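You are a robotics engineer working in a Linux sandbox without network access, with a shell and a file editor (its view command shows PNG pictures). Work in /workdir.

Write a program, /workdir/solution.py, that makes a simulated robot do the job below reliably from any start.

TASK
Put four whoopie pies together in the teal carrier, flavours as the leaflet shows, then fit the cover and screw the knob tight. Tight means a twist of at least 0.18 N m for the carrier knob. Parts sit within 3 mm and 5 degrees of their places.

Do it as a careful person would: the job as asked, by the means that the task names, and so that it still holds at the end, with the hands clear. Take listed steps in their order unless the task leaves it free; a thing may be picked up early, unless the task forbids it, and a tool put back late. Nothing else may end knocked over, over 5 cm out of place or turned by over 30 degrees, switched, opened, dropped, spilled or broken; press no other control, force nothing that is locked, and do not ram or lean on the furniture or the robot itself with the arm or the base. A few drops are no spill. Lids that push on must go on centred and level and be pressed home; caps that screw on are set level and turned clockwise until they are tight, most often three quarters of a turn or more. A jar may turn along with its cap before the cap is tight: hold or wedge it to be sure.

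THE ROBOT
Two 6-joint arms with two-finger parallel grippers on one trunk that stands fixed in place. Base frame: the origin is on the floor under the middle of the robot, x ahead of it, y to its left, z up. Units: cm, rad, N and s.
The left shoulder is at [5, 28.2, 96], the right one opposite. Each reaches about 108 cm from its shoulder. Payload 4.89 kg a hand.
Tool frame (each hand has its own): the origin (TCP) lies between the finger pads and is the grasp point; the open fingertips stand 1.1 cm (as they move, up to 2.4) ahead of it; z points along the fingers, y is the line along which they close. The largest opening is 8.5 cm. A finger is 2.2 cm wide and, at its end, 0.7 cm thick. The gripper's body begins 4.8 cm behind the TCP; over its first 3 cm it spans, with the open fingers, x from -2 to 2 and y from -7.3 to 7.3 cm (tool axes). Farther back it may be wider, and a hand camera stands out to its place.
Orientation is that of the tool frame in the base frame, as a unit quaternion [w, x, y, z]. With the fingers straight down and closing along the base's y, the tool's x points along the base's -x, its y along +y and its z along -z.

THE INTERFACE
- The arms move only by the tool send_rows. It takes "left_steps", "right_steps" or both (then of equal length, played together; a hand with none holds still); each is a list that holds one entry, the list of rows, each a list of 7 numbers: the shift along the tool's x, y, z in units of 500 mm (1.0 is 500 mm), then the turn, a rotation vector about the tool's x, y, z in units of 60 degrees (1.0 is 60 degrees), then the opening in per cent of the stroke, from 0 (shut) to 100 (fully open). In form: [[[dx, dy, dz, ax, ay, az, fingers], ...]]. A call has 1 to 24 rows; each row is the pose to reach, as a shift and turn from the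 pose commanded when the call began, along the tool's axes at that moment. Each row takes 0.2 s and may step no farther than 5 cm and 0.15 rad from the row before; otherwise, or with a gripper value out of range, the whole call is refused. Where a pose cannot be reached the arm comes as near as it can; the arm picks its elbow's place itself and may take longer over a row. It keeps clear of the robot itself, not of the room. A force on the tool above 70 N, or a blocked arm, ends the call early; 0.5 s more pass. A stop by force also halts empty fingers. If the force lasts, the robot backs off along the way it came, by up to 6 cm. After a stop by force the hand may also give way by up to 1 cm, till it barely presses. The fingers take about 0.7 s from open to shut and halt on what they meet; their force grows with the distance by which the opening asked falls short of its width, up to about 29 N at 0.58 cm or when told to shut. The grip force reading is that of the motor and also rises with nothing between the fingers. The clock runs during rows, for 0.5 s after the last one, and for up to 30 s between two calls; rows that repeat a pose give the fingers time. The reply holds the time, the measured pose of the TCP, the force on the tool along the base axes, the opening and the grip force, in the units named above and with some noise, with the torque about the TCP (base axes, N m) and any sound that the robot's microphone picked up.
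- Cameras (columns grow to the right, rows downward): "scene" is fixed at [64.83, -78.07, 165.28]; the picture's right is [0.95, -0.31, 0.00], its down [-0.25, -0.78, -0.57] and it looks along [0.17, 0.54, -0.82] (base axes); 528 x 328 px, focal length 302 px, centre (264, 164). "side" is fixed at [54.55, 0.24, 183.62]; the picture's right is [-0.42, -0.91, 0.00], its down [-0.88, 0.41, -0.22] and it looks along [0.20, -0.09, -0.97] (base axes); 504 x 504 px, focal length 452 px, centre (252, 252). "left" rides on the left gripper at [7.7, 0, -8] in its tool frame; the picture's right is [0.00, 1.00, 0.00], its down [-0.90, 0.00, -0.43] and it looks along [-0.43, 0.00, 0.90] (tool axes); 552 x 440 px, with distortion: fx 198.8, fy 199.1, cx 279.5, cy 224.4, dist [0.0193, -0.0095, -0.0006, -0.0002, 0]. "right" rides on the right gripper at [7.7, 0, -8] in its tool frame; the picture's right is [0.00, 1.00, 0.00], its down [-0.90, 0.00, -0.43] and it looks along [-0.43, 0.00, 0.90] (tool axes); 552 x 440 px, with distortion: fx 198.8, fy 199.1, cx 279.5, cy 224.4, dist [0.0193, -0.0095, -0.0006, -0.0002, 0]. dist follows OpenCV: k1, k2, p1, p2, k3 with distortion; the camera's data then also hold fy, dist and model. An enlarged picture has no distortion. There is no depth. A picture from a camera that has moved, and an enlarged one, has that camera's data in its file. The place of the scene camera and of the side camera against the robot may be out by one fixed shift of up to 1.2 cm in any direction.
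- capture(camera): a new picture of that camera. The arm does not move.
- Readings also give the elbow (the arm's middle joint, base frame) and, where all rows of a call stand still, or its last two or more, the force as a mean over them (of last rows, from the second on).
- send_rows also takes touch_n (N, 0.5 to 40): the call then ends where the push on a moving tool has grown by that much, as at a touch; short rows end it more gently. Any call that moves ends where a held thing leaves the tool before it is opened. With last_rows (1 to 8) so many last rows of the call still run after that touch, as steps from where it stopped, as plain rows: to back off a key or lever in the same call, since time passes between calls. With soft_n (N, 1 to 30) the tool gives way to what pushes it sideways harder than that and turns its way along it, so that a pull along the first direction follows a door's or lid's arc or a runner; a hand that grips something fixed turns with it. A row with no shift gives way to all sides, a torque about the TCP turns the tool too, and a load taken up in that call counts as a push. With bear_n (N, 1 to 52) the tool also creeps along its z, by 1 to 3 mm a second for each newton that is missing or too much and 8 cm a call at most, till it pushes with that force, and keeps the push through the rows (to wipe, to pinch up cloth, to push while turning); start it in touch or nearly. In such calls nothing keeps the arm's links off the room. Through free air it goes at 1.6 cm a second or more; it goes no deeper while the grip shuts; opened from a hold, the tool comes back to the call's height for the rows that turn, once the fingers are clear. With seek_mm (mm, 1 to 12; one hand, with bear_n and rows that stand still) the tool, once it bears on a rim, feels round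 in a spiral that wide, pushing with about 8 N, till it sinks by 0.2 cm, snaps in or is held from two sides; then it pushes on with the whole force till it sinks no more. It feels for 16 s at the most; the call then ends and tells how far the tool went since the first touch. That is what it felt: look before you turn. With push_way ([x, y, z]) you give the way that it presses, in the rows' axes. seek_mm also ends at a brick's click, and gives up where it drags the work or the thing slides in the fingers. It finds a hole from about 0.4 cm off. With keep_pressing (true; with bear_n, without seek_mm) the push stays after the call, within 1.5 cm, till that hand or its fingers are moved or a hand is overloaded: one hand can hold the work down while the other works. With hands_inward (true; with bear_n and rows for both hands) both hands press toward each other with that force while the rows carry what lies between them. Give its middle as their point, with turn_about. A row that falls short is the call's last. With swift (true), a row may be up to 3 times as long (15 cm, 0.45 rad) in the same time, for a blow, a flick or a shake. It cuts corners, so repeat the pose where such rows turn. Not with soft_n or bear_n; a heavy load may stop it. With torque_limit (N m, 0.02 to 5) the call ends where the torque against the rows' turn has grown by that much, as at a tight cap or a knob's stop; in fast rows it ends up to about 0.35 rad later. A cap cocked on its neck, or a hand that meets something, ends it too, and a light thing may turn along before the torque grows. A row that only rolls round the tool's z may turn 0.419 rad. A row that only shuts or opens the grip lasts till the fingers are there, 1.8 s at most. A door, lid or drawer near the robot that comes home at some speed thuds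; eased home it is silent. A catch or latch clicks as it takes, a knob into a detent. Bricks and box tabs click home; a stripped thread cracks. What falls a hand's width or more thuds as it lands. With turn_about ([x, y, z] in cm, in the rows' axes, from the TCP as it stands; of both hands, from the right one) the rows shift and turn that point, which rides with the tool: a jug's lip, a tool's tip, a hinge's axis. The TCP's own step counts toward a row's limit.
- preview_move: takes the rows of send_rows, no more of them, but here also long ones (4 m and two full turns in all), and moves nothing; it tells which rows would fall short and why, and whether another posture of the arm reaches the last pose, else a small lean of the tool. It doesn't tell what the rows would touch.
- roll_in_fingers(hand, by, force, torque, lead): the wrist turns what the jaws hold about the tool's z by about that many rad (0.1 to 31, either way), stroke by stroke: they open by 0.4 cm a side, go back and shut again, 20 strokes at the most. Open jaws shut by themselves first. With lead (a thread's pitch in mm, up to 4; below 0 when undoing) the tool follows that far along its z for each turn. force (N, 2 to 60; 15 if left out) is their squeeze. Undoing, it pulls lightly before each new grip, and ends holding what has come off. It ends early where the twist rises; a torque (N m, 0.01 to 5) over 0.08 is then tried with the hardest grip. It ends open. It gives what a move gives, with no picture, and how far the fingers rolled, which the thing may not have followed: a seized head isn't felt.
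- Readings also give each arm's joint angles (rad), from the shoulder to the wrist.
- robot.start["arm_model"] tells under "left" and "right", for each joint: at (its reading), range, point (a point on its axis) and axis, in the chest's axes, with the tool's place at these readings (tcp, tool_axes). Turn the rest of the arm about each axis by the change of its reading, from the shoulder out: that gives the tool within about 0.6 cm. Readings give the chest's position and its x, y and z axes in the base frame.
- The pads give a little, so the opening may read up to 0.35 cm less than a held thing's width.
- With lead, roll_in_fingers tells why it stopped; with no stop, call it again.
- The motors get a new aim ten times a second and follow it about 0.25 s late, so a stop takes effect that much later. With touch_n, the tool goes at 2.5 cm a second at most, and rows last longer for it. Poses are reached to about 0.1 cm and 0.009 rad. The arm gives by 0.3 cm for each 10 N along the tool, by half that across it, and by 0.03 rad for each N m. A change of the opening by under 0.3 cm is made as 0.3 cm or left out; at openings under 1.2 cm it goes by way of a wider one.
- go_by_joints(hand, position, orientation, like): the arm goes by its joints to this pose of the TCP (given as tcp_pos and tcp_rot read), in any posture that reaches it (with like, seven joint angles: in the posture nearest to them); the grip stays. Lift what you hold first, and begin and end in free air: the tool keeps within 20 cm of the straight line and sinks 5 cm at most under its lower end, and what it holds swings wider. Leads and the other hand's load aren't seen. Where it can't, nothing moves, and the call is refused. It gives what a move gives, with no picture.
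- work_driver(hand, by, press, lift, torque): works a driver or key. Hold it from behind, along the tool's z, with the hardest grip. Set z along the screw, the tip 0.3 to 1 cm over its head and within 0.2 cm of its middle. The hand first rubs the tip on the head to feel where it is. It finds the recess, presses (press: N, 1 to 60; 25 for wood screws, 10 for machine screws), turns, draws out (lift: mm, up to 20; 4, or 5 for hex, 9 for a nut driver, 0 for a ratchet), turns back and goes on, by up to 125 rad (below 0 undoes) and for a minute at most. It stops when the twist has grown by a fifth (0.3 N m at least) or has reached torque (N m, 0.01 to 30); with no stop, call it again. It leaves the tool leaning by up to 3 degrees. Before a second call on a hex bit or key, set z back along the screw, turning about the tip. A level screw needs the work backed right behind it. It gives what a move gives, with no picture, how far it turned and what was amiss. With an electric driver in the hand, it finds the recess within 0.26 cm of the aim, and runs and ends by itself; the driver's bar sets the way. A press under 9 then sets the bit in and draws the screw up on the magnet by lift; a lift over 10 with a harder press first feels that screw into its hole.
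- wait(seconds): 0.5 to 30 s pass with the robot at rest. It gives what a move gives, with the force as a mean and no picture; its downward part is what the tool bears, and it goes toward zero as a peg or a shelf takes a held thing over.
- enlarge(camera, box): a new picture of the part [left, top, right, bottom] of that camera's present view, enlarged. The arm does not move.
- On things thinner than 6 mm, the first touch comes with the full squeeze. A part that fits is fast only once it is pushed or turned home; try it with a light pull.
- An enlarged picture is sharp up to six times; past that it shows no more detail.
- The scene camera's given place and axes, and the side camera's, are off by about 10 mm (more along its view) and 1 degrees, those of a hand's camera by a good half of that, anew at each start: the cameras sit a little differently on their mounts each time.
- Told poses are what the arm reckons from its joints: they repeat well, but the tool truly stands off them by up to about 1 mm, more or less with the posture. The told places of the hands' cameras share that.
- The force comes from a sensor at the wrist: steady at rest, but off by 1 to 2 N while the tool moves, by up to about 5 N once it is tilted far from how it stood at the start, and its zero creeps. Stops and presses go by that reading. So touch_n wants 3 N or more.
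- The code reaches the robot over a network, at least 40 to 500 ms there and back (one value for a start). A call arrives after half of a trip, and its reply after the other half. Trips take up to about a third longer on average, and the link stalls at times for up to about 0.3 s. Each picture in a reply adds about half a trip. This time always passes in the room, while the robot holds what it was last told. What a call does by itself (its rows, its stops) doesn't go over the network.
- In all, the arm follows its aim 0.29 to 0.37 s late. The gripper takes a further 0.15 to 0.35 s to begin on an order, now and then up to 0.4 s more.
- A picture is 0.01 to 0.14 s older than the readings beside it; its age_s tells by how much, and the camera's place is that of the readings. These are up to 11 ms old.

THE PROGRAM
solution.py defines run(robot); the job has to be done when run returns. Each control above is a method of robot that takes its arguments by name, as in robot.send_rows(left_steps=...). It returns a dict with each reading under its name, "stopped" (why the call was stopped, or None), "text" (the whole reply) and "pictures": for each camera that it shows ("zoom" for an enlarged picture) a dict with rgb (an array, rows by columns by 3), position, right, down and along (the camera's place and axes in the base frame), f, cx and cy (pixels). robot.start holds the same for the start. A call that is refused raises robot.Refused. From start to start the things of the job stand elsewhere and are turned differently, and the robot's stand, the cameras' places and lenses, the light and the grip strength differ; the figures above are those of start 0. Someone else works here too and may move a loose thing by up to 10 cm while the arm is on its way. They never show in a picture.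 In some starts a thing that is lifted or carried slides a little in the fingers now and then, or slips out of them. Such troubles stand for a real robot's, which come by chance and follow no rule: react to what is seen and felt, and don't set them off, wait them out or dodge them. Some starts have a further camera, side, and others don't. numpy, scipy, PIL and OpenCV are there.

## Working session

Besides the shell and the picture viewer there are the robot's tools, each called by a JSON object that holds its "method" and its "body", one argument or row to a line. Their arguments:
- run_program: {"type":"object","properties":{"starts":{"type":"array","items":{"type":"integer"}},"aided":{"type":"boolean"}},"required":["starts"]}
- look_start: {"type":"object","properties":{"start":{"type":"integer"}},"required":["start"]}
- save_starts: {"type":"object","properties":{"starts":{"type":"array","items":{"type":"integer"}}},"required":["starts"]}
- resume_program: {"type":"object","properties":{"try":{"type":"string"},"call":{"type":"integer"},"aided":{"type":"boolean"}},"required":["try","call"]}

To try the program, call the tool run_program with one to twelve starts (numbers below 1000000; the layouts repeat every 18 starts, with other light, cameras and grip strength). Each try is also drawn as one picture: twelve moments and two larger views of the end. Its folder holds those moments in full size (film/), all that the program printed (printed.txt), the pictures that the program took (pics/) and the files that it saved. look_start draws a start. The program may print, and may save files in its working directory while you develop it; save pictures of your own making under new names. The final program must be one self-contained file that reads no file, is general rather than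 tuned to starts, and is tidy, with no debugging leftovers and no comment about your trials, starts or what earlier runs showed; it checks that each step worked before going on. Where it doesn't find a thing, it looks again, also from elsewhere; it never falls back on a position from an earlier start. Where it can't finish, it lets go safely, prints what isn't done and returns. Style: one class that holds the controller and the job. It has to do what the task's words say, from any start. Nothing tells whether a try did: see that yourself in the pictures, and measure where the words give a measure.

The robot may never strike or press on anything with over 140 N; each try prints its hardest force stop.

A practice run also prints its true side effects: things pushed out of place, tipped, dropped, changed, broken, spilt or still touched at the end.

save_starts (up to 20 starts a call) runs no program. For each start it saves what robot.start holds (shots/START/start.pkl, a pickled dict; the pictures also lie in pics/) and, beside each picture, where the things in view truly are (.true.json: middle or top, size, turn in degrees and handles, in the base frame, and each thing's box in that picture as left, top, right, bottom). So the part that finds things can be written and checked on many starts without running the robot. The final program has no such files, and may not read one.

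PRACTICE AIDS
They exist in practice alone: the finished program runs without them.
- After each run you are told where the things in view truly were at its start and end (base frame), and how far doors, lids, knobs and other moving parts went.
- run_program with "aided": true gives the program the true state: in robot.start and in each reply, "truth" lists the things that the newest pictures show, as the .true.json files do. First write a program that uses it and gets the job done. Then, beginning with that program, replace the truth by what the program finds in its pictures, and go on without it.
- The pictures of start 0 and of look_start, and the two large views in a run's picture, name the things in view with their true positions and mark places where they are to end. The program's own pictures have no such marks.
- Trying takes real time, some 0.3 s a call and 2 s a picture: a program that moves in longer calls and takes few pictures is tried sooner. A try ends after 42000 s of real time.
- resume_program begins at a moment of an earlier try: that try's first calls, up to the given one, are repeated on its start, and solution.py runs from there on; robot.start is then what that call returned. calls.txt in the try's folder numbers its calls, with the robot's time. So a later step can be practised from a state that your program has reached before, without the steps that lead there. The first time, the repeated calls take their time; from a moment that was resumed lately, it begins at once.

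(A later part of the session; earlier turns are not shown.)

```bash
cd /workdir; sed -n 830,1240p sol.py
```

```text
        corner = max(0.0, 1.1 * abs(rot[2, 0]) - 0.1)
        pads = pos + (shape.tips + corner + 0.5) * UP
        return pads - (fingertip(shape.shut + 0.15) - 0.5) * rot[:, 2]

    @staticmethod
    def hover_height(kind):
        """The height from which the hand looks at a part, as the height of a part in its grip."""
        return CLEAR + (1.5 if kind == 'knob' else 0.0)

    def stance(self, hand, kind, pos, lean, part=None, rim=()):
        """The orientation at this lean that leaves the hand most room at pos. None if there is none."""
        points = np.vstack([hand_points(KINDS[kind].wide), hand_points(KINDS[kind].shut)])
        rows = self.obstacles(pos, part)
        best, least = None, np.inf
        for yaw in range(-90, 91, 5):
            rot = facing(yaw, lean)
            tcp = self.grip_point(kind, pos, rot)
            if not all(self.reaches(hand, tcp + up * UP, rot) for up in (0, self.hover_height(kind) - pos[2])):
                continue
            hull = tcp + points @ rot.T
            room = np.maximum(np.linalg.norm(hull[:, None, :2] - rows[:, :2], axis=-1) - rows[:, 2],
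                              hull[:, 2:] - rows[:, 3]).min()
            tips = hull[hull[:, 2] < TRAY_RIM + 0.2]
            cost = 10 * max(0.0, 1.3 - room) + abs(yaw) / 90
            if len(tips) and len(rim):
                cost += 3 * (apart(rim[:, None], tips).min(0) < 0.4).mean()
            if room > -0.1 and cost < least:
                best, least = rot, cost
        return best

    def lean_for(self, hand, part, kind, *places):
        """The least lean with which a hand can hold a part at all of these places."""
        return next((lean for lean in range(0, 25, 4)
                     if all(self.stance(hand, kind, pos, lean, part) is not None for pos in places)), None)

    def load_pos(self):
        tcp, rot = self.pose(self.held.hand)
        return tcp + rot @ self.held.offset

    def sight_part(self, hand, part, kind, half):
        """Look at a part from where the hand is. Returns the view if it is there and of that kind."""
        before, waist = part.pos, KINDS[kind].waist * UP
        view = self.look(hand, before + waist, half)
        seen = []
        for fit in self.scan(view, LAYERS + ('knob', 'cover')):
            if fit.colour == part.colour and apart(fit.pos, before) < 1.8:
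                seen.append(self.remember(fit, SURE))
            elif apart(fit.pos, self.carrier) > KINDS['carrier'].radius:
                self.remember(fit, GLIMPSED)
        if part.askew:
            rings = self.rings(view, before, 1.5, before[2] + waist[2], KINDS[kind].radius)
            places = [centre - waist for centre, colour in rings
                      if colour == part.colour and apart(centre, before) < 1.5]
            seen, part.pos = ([part], places[0]) if places else ([], before)
        if not any(other is part for other in seen):
            self.forget(part)
            return None
        return view if part.kind == kind and apart(part.pos, before) < 1.0 else None

    def pick(self, hand, part, kind, lean):
        """Grip a part. False if it was not what or where it was thought to be, or was not got."""
        shape = KINDS[kind]
        rot = self.stance(hand, kind, part.pos, lean, part)
        self.gap[hand] = shape.wide
        above = at_height(part.pos, self.hover_height(kind) - (5.0 if kind == 'cover' else 0.0))
        if not self.travel(hand, self.grip_point(kind, above, rot), rot):
            return False
        view = self.sight_part(hand, part, kind, 13.0)
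        if view is None:
            return False
        self.blank_part(view, kind, part.pos)
        grid, seen, paper = self.paper_map(view, part.pos, 5.0)
        rot = self.stance(hand, kind, part.pos, lean, part, grid[seen & ~paper])
        if rot is None:
            return False
        standoff = (shape.height - shape.tips + 1.2) * UP
        tcp = self.grip_point(kind, part.pos, rot)
        if not (self.move(hand, at_height(tcp, self.pose(hand)[0][2]), rot)
                and self.lower(hand, tcp + standoff) and self.sight_part(hand, part, kind, 5.0)):
            return False
        self.move(hand, self.grip_point(kind, part.pos, rot) + standoff, rot)
        if part.askew:
            part.pos = at_height(part.pos, max(part.pos[2] - 0.5, TRAY))
        tcp = self.grip_point(kind, part.pos, rot)
        if not self.lower(hand, tcp, step=0.25):
            touched = self.pose(hand)[0]
            if touched[2] > tcp[2] + 0.3:
                part.snags += [(*(touched + side * (shape.wide / 2 + 0.4) * rot[:, 1])[:2], 0.1,
                                touched[2] - fingertip(shape.wide)) for side in (1, -1)]
                return False
            self.move(hand, touched + 0.6 * UP)
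        self.set_gap(hand, shape.shut)
        tcp, rot = self.pose(hand)
        self.forget(part)
        self.held = Record(hand=hand, kind=kind, colour=part.colour, lean=lean, source=part.pos,
                           offset=rot.T @ (part.pos - tcp) * (1, 0, 1))
        return self.rise(hand, tcp[2] + 2.5) and self.keeps_load()

    def sight_load(self, view):
        """Measure where the held part sits in the fingers, and blank it. False if it is gone."""
        held = self.held
        guess = self.load_pos()
        fit = self.trace(view, held.kind, guess, fixed=True)
        slid = self.trace(view, held.kind, guess, spans=(1.0, 0.5, 0.25))
        if (slid and 0.3 < abs(slid.pos[2] - guess[2]) < 1.5
                and slid.quality > (fit.quality + 0.1 if fit else 0.7)):
            fit = slid
        if fit and fit.colour == held.colour:
            tcp, rot = self.pose(held.hand)
            held.offset = rot.T @ (fit.pos - tcp) * (1, 0, 1)
        elif not self.squeezes(held.hand):
            self.held, self.dropped = None, held
            return False
        self.blank_part(view, held.kind, self.load_pos())
        return True

    def keeps_load(self):
        """Whether the held part is still in the fingers, by feel or else by sight."""
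        hand = self.held.hand
        return (self.state[hand + '_grip_force'] > 1.0
                or self.sight_load(self.look(hand, self.load_pos(), 4.0)))

    def carry_over(self, pos, height):
        """Bring the held part over a place, with its underside at that height."""
        held = self.held
        rot = self.stance(held.hand, held.kind, pos, held.lean)
        if rot is None:
            return False
        tcp = at_height(pos, height) - rot @ held.offset
        return self.rise(held.hand, tcp[2]) and self.move(held.hand, tcp, rot)

    def shift_load(self, pos, **guard):
        """Move the held part to a place without turning it."""
        hand = self.held.hand
        tcp = self.pose(hand)[0] + pos - self.load_pos()
        return self.lower(hand, tcp, **guard) if guard else self.move(hand, tcp)

    def release(self):
        """Let go of the held part where it is, and draw the hand up."""
        held, pos = self.held, self.load_pos()
        self.held = None
        self.set_gap(held.hand, KINDS[held.kind].wide)
        self.rise(held.hand, max(CLEAR + 2.6, pos[2] + KINDS[held.kind].height + 6.0))
        return loose_part(held.kind, held.colour, pos, SURE)

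    def put_down(self, pos):
        """Set the held part down on a free spot, where it counts as loose again."""
        start = self.load_pos()
        path = np.linspace(start, pos, 12)
        reach = COVER_RADIUS + 4.0 if self.held.kind == 'cover' else 12.0
        tops = [row[3] for row in self.obstacles(pos) if apart(path, [*row[:2], 0]).min() < row[2] + reach]
        height = max(tops + [min(start[2], CLEAR) - 1.0, pos[2] + 2.0]) + 1.0
        if (self.carry_over(pos, height) and self.keeps_load()
                and self.shift_load(pos + 0.8 * UP, step=0.5)):
            self.shift_load(pos + 0.03 * UP, step=0.15)
        if self.held and np.linalg.norm(self.load_pos() - pos) < 1.0:
            self.loose.append(self.release())

    def let_go(self):
        """Put the held part back where it came from, or else down on whatever lies under it."""
        if self.held:
            self.put_down(self.held.source)
        if self.held:
            self.shift_load(at_height(self.load_pos(), 0.0), step=0.5)
        if self.held:
            self.loose.append(self.release())
            self.loose[-1].trust = GLIMPSED

    def find_relay_spot(self, part, kind):
        """A bare spot on the tray that both hands reach."""
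        middle = self.relay_spot
        if middle is None:
            middle = np.mean([other.pos for other in self.loose if other.colour in CAKES] + [part.pos], 0)
            middle = middle + 8.0 * heading(-135.0)
        self.go_near('left', at_height(middle, 22.0), facing(0))
        view = self.look('left', at_height(middle, TRAY), 20.0)
        grid, _, paper = self.paper_map(view, middle, 20.0)
        room = cv2.distanceTransform(np.uint8(paper), cv2.DIST_L2, 5) / 4
        cost = apart(grid, self.shoulder('right')) - 6.0 * np.minimum(room, 4.8)
        for spot in grid[room > 3.3][np.argsort(cost[room > 3.3])][::15]:
            if all(apart(spot, other.pos) > 6.5 for other in self.loose) and all(
                    self.lean_for(hand, part, kind, spot) is not None for hand in SIDES):
                return spot
        return None

    def relay(self, hand, part, kind):
        """Have a hand set a part down flat and nearer to the right arm. False if it cannot."""
        if self.lean_for(hand, part, kind, part.pos) is None:
            return False
        spot = self.find_relay_spot(part, kind)
        if spot is None:
            return False
        self.relay_spot = spot
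        gain = apart(part.pos, self.shoulder('right')) - apart(spot, self.shoulder('right'))
        lean = self.lean_for(hand, part, kind, part.pos, spot)
        if lean is None or gain < 2.0 and not part.askew:
            return False
        if self.pick(hand, part, kind, lean):
            self.held.source = spot
            self.put_down(spot)
        return True

    def choose(self, kind, colour):
        """The loose part to use next, strays first. The table is searched again if none is known."""
        for attempt in range(4):
            parts = [part for part in self.loose if part.colour == colour and (
                part.kind == kind or colour in CAKES and part.trust < SURE and attempt > 0)]
            if parts:
                return min(parts, key=lambda part: (
                    part.kind != kind, not part.askew, not self.on_carrier(part.pos),
                    apart(part.pos, self.shoulder('right'))))
            if attempt < 3:
                self.survey(attempt, kind, colour)
        raise RuntimeError(f'no {colour} {kind} can be found')

    def recover(self):
        """After a step that went wrong: empty hands, held high, and a new look if a part fell."""
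        self.let_go()
        for hand in SIDES:
            self.rise(hand)
        fallen, self.dropped = self.dropped, None
        if fallen:
            self.survey(0, fallen.kind, fallen.colour)

    def fetch(self, kind, colour, goal):
        """End with a part of this kind in the right hand, held so that it can be set on goal()."""
        for attempt in range(10):
            part = self.choose(kind, colour)
            needed = self.lean_for('right', part, kind, goal())
            if needed is None:
                self.loose = [other for other in self.loose if not self.on_carrier(other.pos)]
                self.survey(attempt, kind, colour)
                continue
            lean = self.lean_for('right', part, kind, part.pos, goal())
            far = lean is None or lean > max(needed, 0 if kind == 'knob' else 8)
            helpers = ('right', 'left') if part.askew else ('left',) * (far and not self.on_carrier(part.pos))
            if not any(self.relay(hand, part, kind) for hand in helpers):
                if lean is None:
                    self.forget(part)
                elif self.pick('right', part, kind, lean):
                    return
            self.recover()
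        raise RuntimeError(f'the {colour} {kind} cannot be brought to its place')

    def line_up(self, goal, standoff):
        """Bring the held part over goal(), standoff cm above it, steering by the hand's camera."""
        kind = self.held.kind
        for _ in range(3):
            if not self.carry_over(goal(), self.hover_height(kind)):
                return False
            for height in (goal()[2] + standoff, None):
                view = self.look('right', self.carrier, 12.0)
                if not self.sight_load(view):
                    return False
                if self.track_carrier(view) is None:
                    if not self.carry_over(goal(), self.hover_height(kind)):
                        return False
                    self.refind_carrier()
                    break
                if not self.shift_load(at_height(goal(), self.load_pos()[2])):
                    break
                if height is None:
                    return True
                if not self.shift_load(at_height(goal(), height), step=0.5):
                    break
            if not self.held:
                return False
        return False

    # --------------------------------------------------------------- the job

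    def add_layer(self, index):
        """Put the next layer on one pie, and count it only if it is seen to sit right."""
        stack = self.stacks[index]
        kind = LAYERS[len(stack)]
        colour = PIES[index][2 if kind == 'filling' else 1]

        def goal():
            return self.next_seat(index) + self.trim[index]

        self.fetch(kind, colour, goal)
        if self.line_up(goal, 1.0):
            self.shift_load(goal() + 0.03 * UP, step=0.15)
        if not self.held or np.linalg.norm(self.load_pos() - goal()) > 0.8:
            self.recover()
            self.inspect()
            return
        meant = at_height(self.next_seat(index) - self.well(index), 0.0)
        layer = Record(kind=kind, colour=colour, level=goal()[2], offset=meant)
        stack.append(layer)
        self.release()
        if self.inspect([index], self.look('right', self.carrier + DECK * UP, 12.0)):
            self.trim[index] = 0.0
        elif apart(layer.offset, meant) < 0.45:
            self.trim[index] += 0.7 * (meant - layer.offset)

    def build_pies(self):
        """All bottoms, then all fillings, then all tops, with a check of each finished layer."""
        for _ in range(30):
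            index = min(range(len(PIES)), key=lambda index: len(self.stacks[index]))
            if len(self.stacks[index]) < len(LAYERS):
                self.add_layer(index)
            layers = {len(stack) for stack in self.stacks}
            if len(layers) == 1 and self.inspect() and layers == {len(LAYERS)}:
                self.built = True
                return
        raise RuntimeError('the layers do not stay in their places')

    def cover_is_on(self):
        """Whether the cover's hub is seen right over the carrier's middle."""
        for yaw in (0, 40, -40):
            view = self.view_carrier(yaw)
            if self.track_carrier(view) is None:
                self.refind_carrier()
            hub = self.trace(view, 'cover', self.carrier + PLATE * UP, fixed=True)
            if hub and apart(hub.pos, self.carrier) < 0.4:
                return True
        return False

    def fit_cover(self):
        def goal():
            return self.carrier + PLATE * UP

        for _ in range(4):
            self.fetch('cover', 'teal', goal)
            if self.line_up(goal, COVER_WALL) and self.shift_load(goal() + 0.7 * UP, step=0.4):
                self.shift_load(goal() + 0.03 * UP, step=0.1)
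            if not self.held or abs(self.load_pos()[2] - PLATE) > 0.4:
                self.recover()
                continue
            part = self.release()
            self.covered = self.cover_is_on()
            if self.covered:
                return
            self.loose.append(part)
        raise RuntimeError('the cover does not go home')

    def fit_knob(self):
        def goal():
            return self.carrier + KNOB_LOOSE * UP

        for _ in range(4):
            self.fetch('knob', 'white', goal)
            if self.line_up(goal, 1.2):
                self.shift_load(goal() - 0.3 * UP, step=0.15, force=4.0)
            if self.held and self.keeps_load() and np.linalg.norm(self.load_pos() - goal()) < 0.8:
                self.send('right', [np.zeros(6)] * 5, bear_n=6.0)
                if self.load_pos()[2] > KNOB_LOOSE + 0.25:
                    self.send('right', [np.zeros(6)] * 5, bear_n=8.0, seek_mm=4)
                if self.load_pos()[2] < KNOB_LOOSE + 0.25:
                    return self.tighten()
            self.recover()
        raise RuntimeError('the knob does not find its stud')

    def twist(self):
        """Turn the knob on in small steps, bearing down to hold the carrier. Returns the twist met."""
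        self.move('right', self.pose('right')[0], facing(20))
        idle, twist = self.state['right_torque'][2], 0.0
        self.set_gap('right', 0.0)
        for _ in range(12):
            self.send('right', np.outer([1, 2, 3, 3, 3], [0, 0, 0, 0, 0, 0.02]), bear_n=BEARING)
            twist = max(twist, self.state['right_torque'][2] - idle)
            if twist > TWIST:
                break
        self.set_gap('right', KINDS['knob'].wide)
        return twist

    def tighten(self):
        """Run the knob down its thread, then turn it until it resists with the twist wanted."""
        held, pos = self.held, self.load_pos()
        self.held = None
        if held.lean:
            self.set_gap('right', KINDS['knob'].wide)
            self.move('right', self.grip_point('knob', pos, facing(0)), facing(0), step=1.0)
        start = self.pose('right')[0][2]
        for _ in range(4):
            self.state.update(self.robot.roll_in_fingers(
                hand='right', by=31.0, force=25.0, torque=TWIST / 2, lead=THREAD_PITCH_MM))
            if 'twist' in (self.state['stopped'] or ''):
                break
        self.set_gap('right', KINDS['knob'].wide)
        self.tight = (start - self.pose('right')[0][2] > 0.3
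                      and any(self.twist() > 0.75 * TWIST for _ in range(4)))
        self.rise('right', 20.0)
        if not self.tight:
            raise RuntimeError('the knob does not run down tight')

    def run(self):
        try:
            self.get_bearings()
            self.build_pies()
            self.fit_cover()
            self.fit_knob()
            print('Done: four pies are in the carrier, the cover is on and the knob is tight.')
        except (RuntimeError, self.robot.Refused) as trouble:
            missing = sum(len(LAYERS) - len(stack) for stack in self.stacks)
            print(f'Stopped: {trouble}. Not done: {missing} of the 12 pie layers'
                  + ('' if self.covered else ', the cover') + ', the knob.')
            self.let_go()
        for hand in SIDES:
            self.park(hand)


def run(robot):
    WhoopiePieJob(robot).run()
```

```bash
cd /workdir; cat dev.py; echo -----; cat ed.py; echo -----; cat rp.py; echo -----; cat acc.py; echo ----; cat lg.py; ls runs | tail -30
```

```text
# ======== development harness (not part of the final program) ========
import pickle as _pk, time as _time, traceback as _tb, functools as _ft
_LOG = open('log.txt', 'w')
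def _r(v):
    if isinstance(v, np.ndarray): return str(np.round(v, 2).tolist()) if v.size < 8 else ('yaw%.0f lean%.0f' % (np.degrees(np.arctan2(-v[0, 1], v[1, 1])), np.degrees(np.arcsin(-v[2, 0]))) if v.shape == (3, 3) else '..')
    if isinstance(v, (float, np.floating)): return '%.2f' % v
    if isinstance(v, Record):
        if hasattr(v, 'tone'): return 'view%d' % v.n
        return '<' + ' '.join(_r(x) if k in ('kind', 'colour', 'pos') else k[0] + '=' + _r(x) for k, x in vars(v).items() if k in ('kind', 'colour', 'pos', 'quality', 'share', 'trust', 'offset', 'lean')) + '>'
    if isinstance(v, (list, tuple)): return '[' + ', '.join(_r(x) for x in v[:14]) + ']'
    return '' if callable(v) else str(v)
def _log(*a): print(*[_r(x) for x in a], file=_LOG, flush=True)
class _Tape:
    def __init__(s, robot): s.r = robot; s.start = robot.start; s.Refused = robot.Refused; s.tape = [('start', {}, {**robot.start, 'pictures': {c: {**p, 'rgb': '000_%s.png' % c} for c, p in robot.start['pictures'].items()}})]; s.n = 0; s.pics = 0
    def __getattr__(s, name):
        def call(**kw):
            r = getattr(s.r, name)(**kw); s.n += 1; k = dict(r)
            if r.get('pictures'):
                s.pics += 1
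                k['pictures'] = {c: {**p, 'rgb': s.pics} for c, p in r['pictures'].items()}
            k.pop('truth', None); s.tape.append((name, {a: (len(b[0]) if 'steps' in a else b) for a, b in kw.items()}, k))
            if (r.get('stopped') and 'left the tool' not in r['stopped']) or r.get('heard') or name == 'roll_in_fingers' or 'bear_n' in kw:
                h = 'left' if 'left_steps' in kw else 'right'
                _log('      ! call', s.n, 't', r.get('time_s'), (r.get('stopped') or '')[:90], r.get('heard') or '', r.get(h + '_tcp_pos'), 'gap', r.get(h + '_finger_gap'), r.get(h + '_grip_force'), 'F', r.get(h + '_ft_force'), 'T', r.get(h + '_torque'), r.get('fingers rolled', ''))
            return r
        return call
_depth = [0]
def _wrap(name, before=False):
    f = getattr(WhoopiePieJob, name)
    def g(s, *a, **k):
        pad = ' ' * _depth[0]; n0 = s.robot.n
        if before: _log(pad + name, *(a if name != 'inspect' else a[:1]), 't', s.state['time_s'])
        _depth[0] += 1
        try: r = f(s, *a, **k)
        finally: _depth[0] -= 1
        extra = []
        if name == 'sight_load' and s.held: extra = [s.held.offset, s.state[s.held.hand + '_finger_gap'], s.state[s.held.hand + '_grip_force']]
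        if name == 'sight_carrier' and r: extra = ['d', r.pos - s.carrier]
        if name == 'pick' and s.held: extra = [s.held.offset, s.state[a[0] + '_finger_gap'], s.state[a[0] + '_grip_force'], s.pose(a[0])[1]]
        if name == 'set_gap': extra = [s.state[a[0] + '_finger_gap'], s.state[a[0] + '_grip_force']]
        if name == 'set_gap' and s.robot.n - n0 < 5: return r
        if name == 'adjust': extra = [s.mount[a[0]][:3], np.degrees(s.mount[a[0]][3:]), s.table[a[0]]]; a = ()
        if name == 'find_wells': extra = [s.carrier_yaw]; a = ()
        if name == 'measure_layer': a = (a[0], a[2])
        if name in ('get_bearings', 'survey'): extra = ['\n   '.join(_r(p) for p in s.loose), s.paper, s.carrier]
        if name in ('pick', 'put_down'): a = ()
        if not before or r is not None or extra: _log(pad + name + ' ->', *(() if before else a), '=', r, *extra)
        return r
    setattr(WhoopiePieJob, name, g)
for _n in ('get_bearings', 'survey', 'inspect', 'add_layer', 'fit_cover', 'fit_knob', 'pick', 'put_down', 'recover', 'refind_carrier', 'tighten', 'flip'):
    if hasattr(WhoopiePieJob, _n): _wrap(_n, True)
for _n in ('adjust', 'find_wells', 'sight_part', 'sight_load', 'sight_carrier', 'measure_layer', 'find_relay_spot', 'release', 'set_gap', 'squeezes', 'twist', 'cover_is_on'): _wrap(_n)
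_move = WhoopiePieJob.move
def _move2(s, hand, pos, rot=None, *a, **k):
    n = s.robot.n; r = _move(s, hand, pos, rot, *a, **k)
    if not r or s.robot.n - n > 2: _log('      ~ move', hand, pos, rot, r, 'calls', s.robot.n - n, 'off', s.pose(hand)[0] - pos, s.pose(hand)[1], sys._getframe(1).f_code.co_name)
    return r
WhoopiePieJob.move = _move2
_look = WhoopiePieJob.look
def _look2(s, *a, **k):
    import copy
    snap = copy.deepcopy({k2: x for k2, x in vars(s).items() if k2 != 'robot'}); snap['state'] = {k2: x for k2, x in snap['state'].items() if k2 not in ('pictures', 'truth', 'text')}
    v = _look(s, *a, **k); v.n = s.robot.pics; _SNAPS[v.n] = (snap, a, s.robot.n, sys._getframe(1).f_code.co_name)
    if v.n > _MAXPICS: raise KeyboardInterrupt('too many pictures')
    return v
import sys
_SNAPS = {}; _MAXPICS = 230
WhoopiePieJob.look = _look2
def _score(tape, job):
    T = {}
    for cam in ('scene', 'side'):
        try:
            for t in tape.r.capture(camera=cam).get('truth') or []: T[t['name'], tuple(t['centre'])] = t
        except Exception: pass
    T = list(T.values()); car = [t for t in T if t['name'] == 'pie carrier']
    if not car: return
    c = np.array(car[0]['centre']); yaw = (car[0]['yaw'] + 45) % 90 - 45
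    _log('TRUTH carrier', c, yaw, 'mine', job.carrier, job.carrier_yaw)
    for t in sorted(T, key=lambda t: t['centre'][2]):
        if any(w in t['name'] for w in ('cap', 'filling', 'knob', 'cover')) and 'tray' not in t['name']:
            p = np.array(t['centre']); ws = [c + 6 * heading(yaw + b) for b, _, _ in PIES] + [c]; i = int(np.argmin([apart(p, w) for w in ws]))
            _log('TRUTH', t['name'][:14], 'well', i, (p - ws[i])[:2], 'foot', t['foot_top_z'][0], 'tilt', t['tilt'])
def run(robot):
    tape = _Tape(robot); t0 = _time.time(); job = WhoopiePieJob(tape)
    try: job.run()
    except BaseException: _log(_tb.format_exc()); print('CRASH', _tb.format_exc()[-300:])
    _log('END t', job.state['time_s'], 'calls', tape.n, 'pics', tape.pics, 'real', _time.time() - t0)
    _pk.dump(_SNAPS, open('snaps.pkl', 'wb'))
    if getattr(robot, 'replay', False) is not True:
        _pk.dump(tape.tape, open('tape.pkl', 'wb'))
        if robot.start.get('truth'): _score(tape, job)
-----
s=open('/workdir/sol.py').read()
def rep(a,b,n=1):
    global s
    assert s.count(a)==n,(s.count(a),a)
    s=s.replace(a,b)
def between(a,b,new):
    global s
    i=s.index(a); j=s.index(b,i)
    s=s[:i]+new+s[j:]
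def save(): open('/workdir/sol.py','w').write(s)
-----
"""replay helpers"""
import pickle, cv2, numpy as np, os, sys, copy, functools, importlib
sys.path.insert(0,'/workdir')
@functools.lru_cache(3)
def tape(run): return run,pickle.load(open(f'/workdir/runs/{run}/tape.pkl','rb'))
@functools.lru_cache(3)
def snaps(run): return pickle.load(open(f'/workdir/runs/{run}/snaps.pkl','rb'))
def unpack(run,r):
    r=dict(r)
    if r.get('pictures'): r['pictures']={c:{**p,'rgb':cv2.imread(f'/workdir/runs/{run}/pics/'+p['rgb'] if isinstance(p['rgb'],str) else zooms(run)[p['rgb']-1])[...,::-1].copy()} for c,p in r['pictures'].items()}
    return r
class Fake:
    replay=True
    class Refused(Exception): pass
    def __init__(s,T,i=0): s.run,s.T=T; s.i=i; s.start=unpack(s.run,s.T[0][2])
    def __getattr__(s,name):
        def call(**kw):
            s.i+=1; assert s.T[s.i][0]==name,(s.i,name,s.T[s.i][0]); return unpack(s.run,s.T[s.i][2])
        return call
@functools.lru_cache(9)
def zooms(run):
    import glob
    return sorted(glob.glob(f'/workdir/runs/{run}/pics/*_zoom.png'),key=lambda f:int(os.path.basename(f).split('_')[0]))
def crop(im,v,g,half=5,size=400):
    import sol
    c=sol.project(v,np.array(g,float)).astype(int); r=int(half*v.f/np.linalg.norm(v.pos-g))
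    im=cv2.copyMakeBorder(im,900,900,900,900,0)[c[1]+900-r:c[1]+900+r,c[0]+900-r:c[0]+900+r]
    im=cv2.resize(im,(size,size),interpolation=cv2.INTER_CUBIC); cv2.putText(im,str(v.n),(3,14),0,.5,(0,255,255),1)
    return im
class One:
    def __init__(s,run,n):
        import json
        f=zooms(run)[n-1][:-4]; s.p={k:np.array(v) if isinstance(v,list) else v for k,v in json.load(open(f+'.json')).items()}
        s.p['rgb']=cv2.imread(f+'.png')[...,::-1].copy()
    def enlarge(s,**k): return {'pictures':{'zoom':s.p}}
def at(run,n):
    """job (current sol.py) and view number n of a run"""
    import sol
    snap,a,call,who=snaps(run)[n]
    job=sol.WhoopiePieJob.__new__(sol.WhoopiePieJob); vars(job).update(copy.deepcopy(snap)); job.robot=One(run,n)
    v=job.look(*a); v.n=n; v.who=who
    return job,v
def show(job,v,fits=(),extra=(),gain=True):
    import sol
    im=v.rgb[...,::-1]; im=np.clip((im/np.percentile(im,99))**.7*255,0,255).astype(np.uint8).copy()
    im[(v.free<.5)&(cv2.dilate(v.free,np.ones((3,3)))>.5)]=(255,0,255)
    for f in fits:
        if f is None: continue
        for prof in sol.KINDS[f.kind].outlines[:1]:
            e=getattr(f,'edge',None) or job.edges(v,prof,f.pos,.2)
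            if e is None: continue
            res=sol.apart(sol.unproject(v,e.pixels,f.pos[2]+e.rings[:,1]),f.pos)-e.rings[:,0]
            for p,r in zip(e.pixels,res): cv2.circle(im,tuple(np.round(p).astype(int)),1,(0,255,0) if abs(r)<.1 else (0,0,255),-1)
        p=sol.project(v,f.pos+[0,0,sol.KINDS[f.kind].waist]).astype(int)
        cv2.putText(im,'%s %.2f z%.1f'%(f.kind[:3],getattr(f,'quality',0),f.pos[2]),(p[0]-40,p[1]),0,.4,(0,255,255),1)
    for P in extra:
        for p in sol.project(v,np.atleast_2d(P)): cv2.circle(im,tuple(np.round(p).astype(int)),1,(255,255,0),-1)
    cv2.putText(im,str(v.n),(3,14),0,.5,(0,255,255),1)
    return im
def sheet(ims,cols=3,out='/workdir/v/a.png',sc=1):
    ims=[cv2.resize(i,None,fx=sc,fy=sc,interpolation=cv2.INTER_AREA) for i in ims] if sc!=1 else ims
    H=max(i.shape[0] for i in ims); W=max(i.shape[1] for i in ims)
    o=np.zeros((H*((len(ims)+cols-1)//cols),W*cols,3),np.uint8)
    for j,i in enumerate(ims): o[j//cols*H:j//cols*H+i.shape[0],j%cols*W:j%cols*W+i.shape[1]]=i
    cv2.imwrite(out,o)
if __name__=='__main__':
    run=sys.argv[1]; src=open(f'/workdir/runs/{run}/solution.py').read().split('# ======== development')[0]+open('/workdir/dev.py').read()
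    os.makedirs('/tmp/rp',exist_ok=True); os.chdir('/tmp/rp'); g={'__name__':'x'}; exec(src,g)
    if len(sys.argv)>2: g['_MAXPICS']=int(sys.argv[2])
    g['run'](Fake(tape(run))); os.system(f'cp snaps.pkl /workdir/runs/{run}/; cp log.txt /workdir/runs/{run}/log2.txt')
-----
import sys,re,glob,numpy as np
from rp import *
A={k:[] for k in range(3)}
for d in sorted(glob.glob('runs/%s_start*'%sys.argv[1])):
    run=d[5:]; S=snaps(run); snap=S[max(S)][0]
    if not snap['built']: continue
    E=np.full((4,3,2),np.nan)
    for l in open(d+'/log.txt'):
        m=re.match(r'TRUTH .* well ([0-3]) (\[.*\]) foot (\S+) tilt',l)
        if m and 'knob' not in l:
            z=float(m[3]); E[int(m[1]),0 if z<76.3 else 1 if z<77.8 else 2]=eval(m[2])
    if np.isnan(E).any(): print(run,'incomplete'); continue
    M=np.array([[l.offset[:2] for l in st] for st in snap['stacks']])
    print(run,'true',E.mean(0).round(2).tolist(),'true-meas',(E-M).mean(0).round(2).tolist(),'max %.2f rel %.2f'%(np.linalg.norm(E,axis=-1).max(),np.linalg.norm(np.diff(E,axis=1),axis=-1).max()))
    for k in range(3): A[k]+=list(np.c_[E[:,k],(E-M)[:,k]])
for k in A: print(k,np.mean(A[k],0).round(3),np.std(A[k],0).round(3))
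----
import sys,re
# lg.py RUN [t0] [t1]: compact log
A=[a for a in sys.argv if a[0]!="-"]; sys.argv=A+["-t"]*("-t" in sys.argv); sys.argv,F=A,sys.argv
run=sys.argv[1]; t0=float(sys.argv[2]) if len(sys.argv)>2 else 0; t1=float(sys.argv[3]) if len(sys.argv)>3 else 1e9
t=0; out=[]
for l in open(f'/workdir/runs/{run}/log.txt'):
    m=re.search(r' t (\d+\.\d+)',l)
    if m: t=float(m.group(1))
    if l.startswith("TRUTH") and "-t" not in F: continue
    if not t0<=t<=t1 or 'sight_carrier' in l and 'None' not in l and not re.search(r'd \[.*(0\.[2-9]|[1-9]\.)\d*,',l): continue
    l=l.rstrip()
    for a,b in (('sight_part -> ','sp '),('sight_load -> ','sl '),('measure_layer -> ','ml '),('t=2','S'),('t=1','U'),('t=0','G'),('chocolate','choc'),('red velvet','red'),('strawberry','straw'),('filling','fil'),('bottom','bot'),('view','v'),(' = None [',' ['),('right','R'),('left','L'),(', ',','),('.00',''),(',0.0]',']'),('inspect -> = ','=> '),('release -> = ','rel '),('pick -> = ','=> ')): l=l.replace(a,b)
    if re.match(r'\s*(sp|sl|ml|=>|rel) ',l) and out and len(out[-1])<330: out[-1]+=' | '+l.strip()
    else: out.append(l)
print('\n'.join(out))
016_start4
016_start6
016_start7
016_start8
017_start2
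017_start4
017_start6
017_start7
017_start8
018_start15
018_start2
018_start6
018_start7
019_start7
020_start20
020_start21
020_start22
020_start23
020_start24
020_start26
020_start27
020_start28
020_start32
020_start33
020_start36
020_start37
021_start24
022_start24
023_start24
024_start24
```

```bash
cd /workdir; python acc.py 020; grep TRUTH runs/020_start20/log.txt; grep TRUTH runs/020_start36/log.txt
```

```text
020_start20 true [[-0.02, 0.02], [-0.12, 0.02], [-0.2, 0.08]] true-meas [[0.03, 0.04], [-0.05, 0.05], [-0.05, 0.0]] max 0.35 rel 0.22
020_start21 true [[0.05, 0.02], [0.0, 0.08], [-0.02, 0.05]] true-meas [[0.04, 0.01], [-0.0, 0.02], [-0.03, 0.0]] max 0.18 rel 0.14
020_start22 true [[0.0, -0.05], [-0.08, -0.05], [-0.12, -0.05]] true-meas [[0.06, -0.03], [-0.01, -0.04], [-0.02, -0.09]] max 0.20 rel 0.10
020_start23 true [[0.05, 0.02], [0.0, 0.02], [-0.05, 0.05]] true-meas [[0.01, 0.01], [0.01, 0.0], [-0.03, 0.0]] max 0.20 rel 0.14
020_start24 incomplete
020_start26 true [[-0.02, -0.05], [-0.1, -0.05], [-0.12, -0.02]] true-meas [[-0.04, -0.04], [-0.08, -0.03], [-0.08, -0.04]] max 0.20 rel 0.14
020_start27 true [[0.0, -0.02], [-0.02, -0.02], [-0.1, -0.03]] true-meas [[-0.0, -0.02], [-0.01, -0.01], [-0.04, -0.01]] max 0.19 rel 0.14
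020_start28 true [[0.0, -0.02], [-0.02, -0.02], [-0.05, 0.02]] true-meas [[0.02, 0.03], [0.04, 0.03], [-0.01, 0.06]] max 0.13 rel 0.14
020_start32 true [[0.05, 0.0], [-0.02, 0.02], [-0.05, 0.02]] true-meas [[-0.0, -0.03], [-0.04, -0.02], [-0.03, -0.03]] max 0.14 rel 0.14
020_start36 true [[-0.05, 0.1], [-0.12, 0.1], [-0.18, 0.15]] true-meas [[-0.02, 0.04], [-0.04, 0.03], [-0.08, 0.05]] max 0.31 rel 0.14
020_start37 true [[0.0, 0.02], [0.03, 0.08], [-0.05, 0.12]] true-meas [[-0.02, 0.0], [-0.02, 0.04], [-0.02, 0.02]] max 0.20 rel 0.22
0 [0.005 0.005 0.008 0.   ] [0.054 0.065 0.048 0.05 ]
1 [-0.048  0.017 -0.019  0.007] [0.08  0.075 0.055 0.051]
2 [-0.095  0.04  -0.039 -0.004] [0.081 0.097 0.053 0.058]
TRUTH carrier [83.6, -11.5, 78.8] -7.00 mine [83.55, -11.44, 0.0] -6.55
TRUTH chocolate cake well 2 [0.01, 0.03] foot 75.40 tilt 180
TRUTH red velvet cak well 0 [-0.07, 0.09] foot 75.40 tilt 180
TRUTH chocolate cake well 3 [-0.01, -0.03] foot 75.40 tilt 180
TRUTH vanilla cake c well 1 [-0.03, 0.01] foot 75.40 tilt 180
TRUTH marshmallow fi well 3 [-0.21, -0.03] foot 77.20 tilt 0
TRUTH marshmallow fi well 0 [-0.07, -0.01] foot 77.20 tilt 0
TRUTH mint filling well 2 [-0.09, 0.13] foot 77.20 tilt 0
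TRUTH strawberry fil well 1 [-0.13, 0.01] foot 77.20 tilt 0
TRUTH carrier cover well 4 [-0.1, 0.0] foot 74.60 tilt 0
TRUTH chocolate cake well 2 [-0.19, 0.23] foot 78.50 tilt 0
TRUTH red velvet cak well 0 [-0.07, -0.11] foot 78.50 tilt 0
TRUTH chocolate cake well 3 [-0.21, 0.07] foot 78.50 tilt 0
TRUTH vanilla cake c well 1 [-0.33, 0.11] foot 78.50 tilt 0
TRUTH carrier knob well 4 [0.0, 0.0] foot 82.40 tilt 0
TRUTH carrier [88.2, -14.2, 78.8] -3.00 mine [88.22, -14.28, 0.0] -1.21
TRUTH chocolate cake well 2 [-0.11, 0.06] foot 75.40 tilt 180
TRUTH red velvet cak well 0 [-0.04, 0.11] foot 75.40 tilt 180
TRUTH chocolate cake well 3 [-0.09, 0.14] foot 75.40 tilt 180
TRUTH vanilla cake c well 1 [0.04, 0.09] foot 75.40 tilt 180
TRUTH marshmallow fi well 3 [-0.19, 0.14] foot 77.20 tilt 0
TRUTH marshmallow fi well 0 [-0.04, 0.11] foot 77.20 tilt 0
TRUTH mint filling well 2 [-0.21, 0.06] foot 77.20 tilt 0
TRUTH strawberry fil well 1 [-0.06, 0.09] foot 77.20 tilt 0
TRUTH carrier cover well 4 [-0.1, 0.1] foot 74.60 tilt 0
TRUTH chocolate cake well 3 [-0.19, 0.24] foot 78.50 tilt 0
TRUTH red velvet cak well 0 [-0.14, 0.11] foot 78.50 tilt 0
TRUTH chocolate cake well 2 [-0.21, 0.06] foot 78.50 tilt 0
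TRUTH vanilla cake c well 1 [-0.16, 0.19] foot 78.50 tilt 0
TRUTH carrier knob well 4 [0.0, 0.0] foot 82.40 tilt 0
```

```bash
cd /workdir; python lg.py 020_start20 | cut -c1-420 | sed -n 1,140p
```

```text
get_bearings t 0
 adjust -> = 0.02 [-0.02,0.23,-0.27] [-0.15,0.67,-0.11] 74.15
 adjust -> = 0.02 [-0.03,0.23,-0.27] [-0.16,0.71,-0.09] 74.15
 find_wells -> = None -6.55
 adjust -> = 0.04 [0.35,-0.36,0.45] [-0.15,0.2,0.61] 74.05
 adjust -> = 0.03 [0.34,-0.38,0.49] [-0.14,0.21,0.59] 73.96
get_bearings -> = None <white U fil [66.49,-46.77,0.4]>
   <mint U fil [64.98,-38.87,0.4]>
   <straw U fil [73.18,-37.32,0.4]>
   <white U fil [81.5,-35.69,0.4]>
   <teal U cover [81.55,-52.32,0.4]>
   <vanilla U top [83.02,8.3,0.4]>
   <red U bot [66.07,11.48,0.4]>
   <choc U top [69.29,28.4,0.4]>
   <vanilla U bot [67.66,19.93,0.4]>
   <choc U bot [74.53,9.9,0.4]>
   <choc U bot [77.7,26.8,0.4]>
   <choc U top [76.15,18.36,0.4]>
   <white U knob [86.17,25.21,0.4]>
   <red U top [84.61,16.74,0.4]> {'R': np.float32(0.029080905),'L': np.float32(0.10319395)} [83.57,-11.45]
add_layer 0 t 70.40
 pick R <red U bot [66.07,11.48,0.4]> bot 0 t 70.40 | sp R <red S bot [66.34,11.49,0.4]> bot 13 = v21 | sp R <red S bot [66.34,11.46,0.4]> bot 5 = v22 | => True [0.03,-0.0,3.03] 5.07 1.70 yaw-0 lean0 | sl v23 = True [0.0,-0.0,3.03] 5.07 1.30 | sl v24 = True [0.0,-0.0,3.03] 5.07 1.20 | rel <bot red [78.83,-15.09,1.46] S>
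 inspect [0] t 130.70 | ml v25 0 = [-0.09,0.07] | => True
add_layer 1 t 130.70
 pick R <vanilla U bot [67.66,19.93,0.4]> bot 0 t 130.70 | sp R <vanilla S bot [67.95,19.94,0.4]> bot 13 = v26 | sp R <vanilla S bot [67.96,19.92,0.4]> bot 5 = v27 | => True [-0.06,0.0,3.02] 4.97 1.60 yaw0 lean-0 | sl v28 = True [-0.05,-0.0,3.02] 4.97 1.80 | sl v29 = True [-0.06,-0.0,3.02] 4.97 1.90 | rel <bot vanilla [88.26,-7.74,1.4] S>
 inspect [1] t 169.80 | ml v30 1 = [-0.06,-0.03] | => True
add_layer 2 t 169.80
 pick R <choc U bot [74.53,9.9,0.4]> bot 0 t 169.80 | sp R <choc S bot [74.79,9.9,0.4]> bot 13 = v31 | sp R <choc S bot [74.83,9.9,0.4]> bot 5 = v32 | => True [0.04,0.0,2.96] 5.04 1.50 yaw-0 lean-0 | sl v33 = True [0.01,-0.0,2.96] 5.04 1.50 | sl v34 = True [0.08,-0.0,2.96] 5.04 1.40 | rel <bot choc [87.28,-16.17,1.44] S>
 inspect [2] t 209.80 | ml v35 2 = [-0.05,-0.04] | => True
add_layer 3 t 209.80
 find_relay_spot -> <choc U bot [77.7,26.8,0.4]> bot = [66.42,11.74,0.4]
 pick L <choc U bot [77.7,26.8,0.4]> bot 0 t 216.80 | sp L <choc S bot [77.67,26.76,0.4]> bot 13 = v37 | sp L <choc S bot [77.72,26.77,0.4]> bot 5 = v38 | sl v39 = True [0.01,-0.0,3.05] 5.07 0.70 | => True [0.01,-0.0,3.05] 5.07 0.70 yaw-0 lean0
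 put_down [66.42,11.74,0.4] t 237.40 | rel <bot choc [66.45,11.73,0.42] S>
 recover t 251.40
 pick R <bot choc [66.45,11.73,0.42] S> bot 0 t 251.40 | sp R <bot choc [66.68,11.76,0.4] S> bot 13 = v40 | sp R <bot choc [66.74,11.72,0.4] S> bot 5 = v41 | => True [0.06,-0.0,2.97] 5.07 1.30 yaw-0 lean-0 | sl v42 = True [0.1,0.0,2.97] 5.07 1.40 | sl v43 = True [0.09,-0.0,2.97] 5.07 1.30 | rel <bot choc [79.91,-6.79,1.49] S>
 inspect [3] t 296.90 | ml v44 3 = [-0.02,-0.06] | => True
inspect t 296.90 | ml v45 0 = [-0.08,0.07] | ml v45 1 = [-0.07,-0.02] | ml v45 2 = [-0.05,-0.04] | ml v45 3 = [-0.02,-0.06] | => True
add_layer 0 t 298.90
 pick R <white U fil [66.49,-46.77,0.4]> fil 0 t 298.90 | sp R <white S fil [66.53,-46.75,0.4]> fil 13 = v46 | sp R <white S fil [66.59,-46.72,0.4]> fil 5 = v47 | sl v48 = True [-0.01,0.0,2.4] 4.60 1 | => True [-0.01,0.0,2.4] 4.60 1 yaw0 lean0 | sl v49 = True [-0.03,-0.0,2.4] 4.60 1.50 | sl v50 = True [0.0,-0.0,2.4] 4.60 1.10 | rel <fil white [78.85,-15.16,3.27] S>
 inspect [0] t 338.90 | ml v51 0 = [-0.05,-0.03] | => True
add_layer 1 t 338.90
 pick R <straw U fil [73.18,-37.32,0.4]> fil 0 t 338.90 | sp R <straw S fil [73.22,-37.3,0.4]> fil 13 = v52 | sp R <straw S fil [73.22,-37.31,0.4]> fil 5 = v53 | => True [0.0,0.0,2.42] 4.60 1.70 yaw-20 lean0 | sl v54 = True [0.02,-0.0,2.42] 4.60 1.20 | sl v55 = True [-0.02,-0.0,2.42] 4.60 1.10 | rel <fil straw [88.28,-7.77,3.23] S>
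 inspect [1] t 379.10 | ml v56 1 = [-0.03,-0.07] | => True
add_layer 2 t 379.10
 pick R <mint U fil [64.98,-38.87,0.4]> fil 0 t 379.10 | sp R <mint S fil [65.02,-38.87,0.4]> fil 13 = v57 | sp R <mint S fil [65.07,-38.86,0.4]> fil 5 = v58 | => True [-0.02,-0.0,2.39] 4.60 1.10 yaw-0 lean0 | sl v59 = True [-0.0,-0.0,2.39] 4.60 1.50 | sl v60 = True [-0.01,-0.0,2.39] 4.60 0.30 | rel <fil mint [87.26,-16.12,3.23] S>
 inspect [2] t 418.20 | ml v61 2 = [-0.07,0.03] | => True
add_layer 3 t 418.20
 pick R <white U fil [81.5,-35.69,0.4]> fil 0 t 418.20 | sp R <white S fil [81.51,-35.72,0.4]> fil 13 = v62 | sp R <white S fil [81.57,-35.78,0.4]> fil 5 = v63 | sl v64 = True [-0.06,0.0,2.4] 4.63 1 | => True [-0.06,0.0,2.4] 4.63 1 yaw-55 lean0 | sl v65 = True [-0.03,-0.0,2.4] 4.63 1.20 | sl v66 = True [-0.01,-0.0,2.4] 4.63 1.30
 rel <fil white [79.8,-6.78,3.24] S>
 inspect [3] t 458 | ml v67 3 = [-0.12,-0.04] | => True
inspect t 458 | ml v68 0 = [-0.06,-0.05] | ml v68 1 = [-0.02,-0.04] | ml v68 2 = [-0.07,0.02] | ml v68 3 = [-0.15,-0.02] | => True
add_layer 0 t 460
 find_relay_spot -> <red U top [84.61,16.74,0.4]> top = [66.42,11.74,0.4]
 pick L <red U top [84.61,16.74,0.4]> top 0 t 465.80
      ~ move L [84.61,16.74,12.87] yaw15 lean-0 True calls 3 off [0.05,-0.02,-0.03] yaw15 lean-0 travel | sp L <red S top [84.6,16.74,0.4]> top 13 = v70 | sp L <red S top [84.63,16.76,0.4]> top 5 = v71 | sl v72 = True [0.02,0.0,2.36] 4.91 0.80 | => True [0.02,0.0,2.36] 4.91 0.80 yaw15 lean0
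 put_down [66.42,11.74,0.4] t 487.20 | rel <top red [66.44,11.7,0.46] S>
 recover t 501
 pick R <top red [66.44,11.7,0.46] S> top 0 t 501 | sp R <top red [66.69,11.7,0.4] S> top 13 = v73 | sp R <top red [66.74,11.71,0.4] S> top 5 = v74 | => True [0.02,-0.0,2.22] 4.99 1.20 yaw0 lean-0 | sl v75 = True [-0.01,-0.0,2.22] 4.99 1.10 | sl v76 = True [-0.01,-0.0,2.22] 5.04 0.80 | rel <top red [78.87,-15.27,4.53] S>
 inspect [0] t 547.20 | ml v77 0 = [-0.05,-0.11] | => True
add_layer 1 t 547.20
 pick R <vanilla U top [83.02,8.3,0.4]> top 8 t 547.20 | sp R <vanilla S top [83.35,8.3,0.4]> top 13 = v78 | sp R <vanilla S top [83.39,8.33,0.4]> top 5 = v79 | sl v80 = True [0.05,-0.0,2.37] 5.04 0.90 | => True [0.05,-0.0,2.37] 5.04 0.90 yaw0 lean8 | sl v81 = True [0.13,-0.0,2.36] 5.04 1.10 | sl v82 = True [0.11,-0.0,2.36] 5.04 1.30
 rel <top vanilla [88.16,-7.67,4.54] S>
 inspect [1] t 585 | ml v83 1 = [-0.18,0.03] | ml v84 1 = [-0.22,0.13] | => True
add_layer 2 t 587.90
 pick R <choc U top [76.15,18.36,0.4]> top 8 t 587.90 | sp R <choc S top [76.46,18.35,0.4]> top 13 = v85 | sp R <choc S top [76.5,18.35,0.4]> top 5 = v86 | sl v87 = True [0.01,-0.0,2.37] 5.04 1 | => True [0.01,-0.0,2.37] 5.04 1 yaw5 lean8 | sl v88 = True [0.03,0.0,2.37] 5.04 0.50 | sl v89 = True [0.05,-0.0,2.37] 5.04 0.40 | rel <top choc [87.2,-16.06,4.55] S>
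 inspect [2] t 628 | ml v90 2 = [-0.11,0.13] | ml v91 2 = [-0.13,0.2] | => True
add_layer 3 t 632.10
 find_relay_spot -> <choc U top [69.29,28.4,0.4]> top = [66.42,11.74,0.4]
 pick L <choc U top [69.29,28.4,0.4]> top 0 t 639.20 | sp L <choc S top [69.3,28.37,0.4]> top 13 = v93 | sp L <choc S top [69.32,28.35,0.4]> top 5 = v94 | sl v95 = True [0.02,-0.0,2.36] 5.07 1 | => True [0.02,-0.0,2.36] 5.07 1 yaw-0 lean-0
 put_down [66.42,11.74,0.4] t 656.80 | sl v96 = True [-0.04,0.0,2.36] 5.07 0.90 | rel <top choc [66.38,11.79,0.42] S>
 recover t 670.40
 pick R <top choc [66.38,11.79,0.42] S> top 0 t 670.40
      ~ move R [66.38,11.79,12.87] yaw-0 lean-0 True calls 3 off [-0.05,0.0,0.04] yaw0 lean0 travel | sp R <top choc [66.58,11.8,0.4] S> top 13 = v97 | sp R <top choc [66.62,11.78,0.4] S> top 5 = v98 | => True [0.02,-0.0,2.37] 5.07 1.10 yaw0 lean0 | sl v99 = True [-0.04,0.0,2.37] 5.07 1 | sl v100 = True [-0.04,0.0,2.37] 5.07 0.90
 rel <top choc [79.76,-6.74,4.54] S>
 inspect [3] t 716.30 | ml v101 3 = [-0.13,0.07] | => True
inspect t 716.30 | ml v102 0 = [-0.11,-0.13] | ml v102 1 = [-0.17,0.06] | ml v102 2 = [-0.12,0.17] | ml v102 3 = [-0.17,0.11] | ml v103 0 = [-0.11,-0.1] | ml v103 1 = [-0.21,0.13] | ml v103 2 = [-0.13,0.2] | ml v103 3 = [-0.17,0.16] | ml v104 2 = [-0.16,0.14] | => True
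fit_cover t 726
 pick R <teal U cover [81.55,-52.32,0.4]> cover 0 t 726 | sp R <teal S cover [81.56,-52.3,0.4]> cover 13 = v105 | sp R <teal S cover [81.59,-52.29,0.4]> cover 5 = v106 | => True [0.12,0.0,8.89] 3.72 26.80 yaw0 lean0 | sl v107 = True [-0.03,-0.0,8.89] 3.72 26.90 | sl v108 = True [0.01,-0.0,8.89] 3.72 26.50
      ! call 440 t 759.40 stopped in row 24 (R hand): the force on the tool changed by as much as was asked; the  [83.59,-11.45,83.62] gap 3.72 26.80 F [1.20,0.80,0.60] T [-0.15,0.07,0.03]
      ~ move R [83.6,-11.47,9.19] None False calls 1 off [-0.01,0.02,0.28] yaw-5 lean0 lower | rel <cover teal [83.58,-11.47,0.58] S>
 cover_is_on -> = True
fit_knob t 765.50
 find_relay_spot -> <white U knob [86.17,25.21,0.4]> knob = [66.42,11.74,0.4]
 pick L <white U knob [86.17,25.21,0.4]> knob 0 t 771.30 | sp L <white S knob [86.17,25.17,0.4]> knob 13 = v111 | sp L <white S knob [86.17,25.19,0.4]> knob 5 = v112 | => True [0.0,0.0,4.0] 3.33 19.40 yaw-0 lean-0
 put_down [66.42,11.74,0.4] t 790.40 | rel <knob white [66.41,11.76,0.45] S>
 recover t 803.60
 pick R <knob white [66.41,11.76,0.45] S> knob 0 t 803.60 | sp R <knob white [66.63,11.74,0.4] S> knob 13 = v113 | sp R <knob white [66.69,11.76,0.4] S> knob 5 = v114 | => True [-0.0,-0.0,3.97] 3.33 19.40 yaw-0 lean-0 | sl v115 = True [0.31,0.0,3.5] 3.33 19.70 | sl v116 = True [0.14,-0.0,3.86] 3.33 19
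      ! call 484 t 838.90 stopped in row 8 (R hand): the force on the tool changed by as much as was asked; the   [83.63,-11.44,87.23] gap 3.33 19.50 F [0.70,0.50,1.80] T [-0.04,0.13,-0.01]
      ~ move R [83.69,-11.44,12.66] None False calls 1 off [-0.06,-0.0,0.42] yaw-0 lean0 lower
      ! call 485 t 840.60   [83.64,-11.43,87.23] gap 3.33 19.90 F [-2.60,-1.20,5.70] T [-0.10,0.22,0]
 tighten t 840.60
      ! call 486 t 910.80   [83.59,-11.45,86.93] gap 4.89 0 F [1.90,0.30,0.90] T [-0.05,0.28,0] 18.15
      ! call 487 t 979.10   [83.55,-11.43,86.75] gap 4.89 0 F [0.50,0.60,0.90] T [-0.10,0.08,-0.01] 15.71
      ! call 488 t 1015.60 the twist at the wrist rose to the torque asked for  [83.56,-11.44,86.73] gap 4.89 0 F [0.60,0.80,1.10] T [-0.11,0.08,-0.02] 3.51
      ! call 494 t 1025.40   [83.57,-11.46,86.73] gap 3.33 33.70 F [-2.60,-0.70,14.10] T [-0.19,0.15,0.07]
      ! call 495 t 1026.50 stopped in row 3 (R hand): the torque grew by the amount asked; the commanded pose is   [83.57,-11.46,86.73] gap 3.33 33.60 F [0.90,0.70,2.20] T [-0.02,0.21,-0.31]
  twist -> = -0.38
      ! call 500 t 1034.50   [83.57,-11.46,86.74] gap 3.33 33.80 F [-1.70,-0.30,15.40] T [-0.39,0.25,0.08]
      ! call 501 t 1035.60 stopped in row 3 (R hand): the torque grew by the amount asked; the commanded pose is   [83.58,-11.46,86.73] gap 3.33 33.30 F [1,0.70,2.70] T [-0.09,0.12,-0.37]
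  twist -> = -0.45
      ! call 507 t 1045.20   [83.58,-11.47,86.75] gap 3.28 33.30 F [-1.50,-0.50,15.40] T [-0.31,0.20,0.02]
      ! call 508 t 1046.30 stopped in row 3 (R hand): the torque grew by the amount asked; the commanded pose is   [83.58,-11.47,86.74] gap 3.28 34.10 F [0.40,0.60,2.60] T [0.18,0.18,-0.36]
  twist -> = -0.38
      ! call 513 t 1054.80   [83.58,-11.47,86.74] gap 3.28 33.40 F [-2.50,-0.80,15.70] T [0.15,0.31,-0.02]
      ! call 514 t 1055.90 stopped in row 3 (R hand): the torque grew by the amount asked; the commanded pose is   [83.58,-11.46,86.74] gap 3.28 32.90 F [1.60,1.90,2.30] T [-0.11,0.18,-0.40]
  twist -> = -0.38
      ! call 519 t 1064   [83.58,-11.46,86.74] gap 3.28 34.20 F [-2.40,0.50,16] T [-0.10,0.27,0.04]
      ! call 520 t 1065.10 stopped in row 3 (R hand): the torque grew by the amount asked; the commanded pose is   [83.59,-11.45,86.73] gap 3.28 33.60 F [1,1.40,1.40] T [0.08,0.12,-0.38]
  twist -> = -0.42
      ! call 526 t 1074.50   [83.59,-11.46,86.73] gap 3.28 34.50 F [-2.90,-0.90,14.50] T [-0.02,0.21,0.01]
      ! call 527 t 1075.70 stopped in row 3 (R hand): the torque grew by the amount asked; the commanded pose is   [83.62,-11.45,86.70] gap 3.28 33.70 F [0.90,0.30,2.60] T [-0.17,0.10,-0.40]
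  twist -> = -0.41
END t 1083.20 calls 531 pics 116 real 1432.72
```

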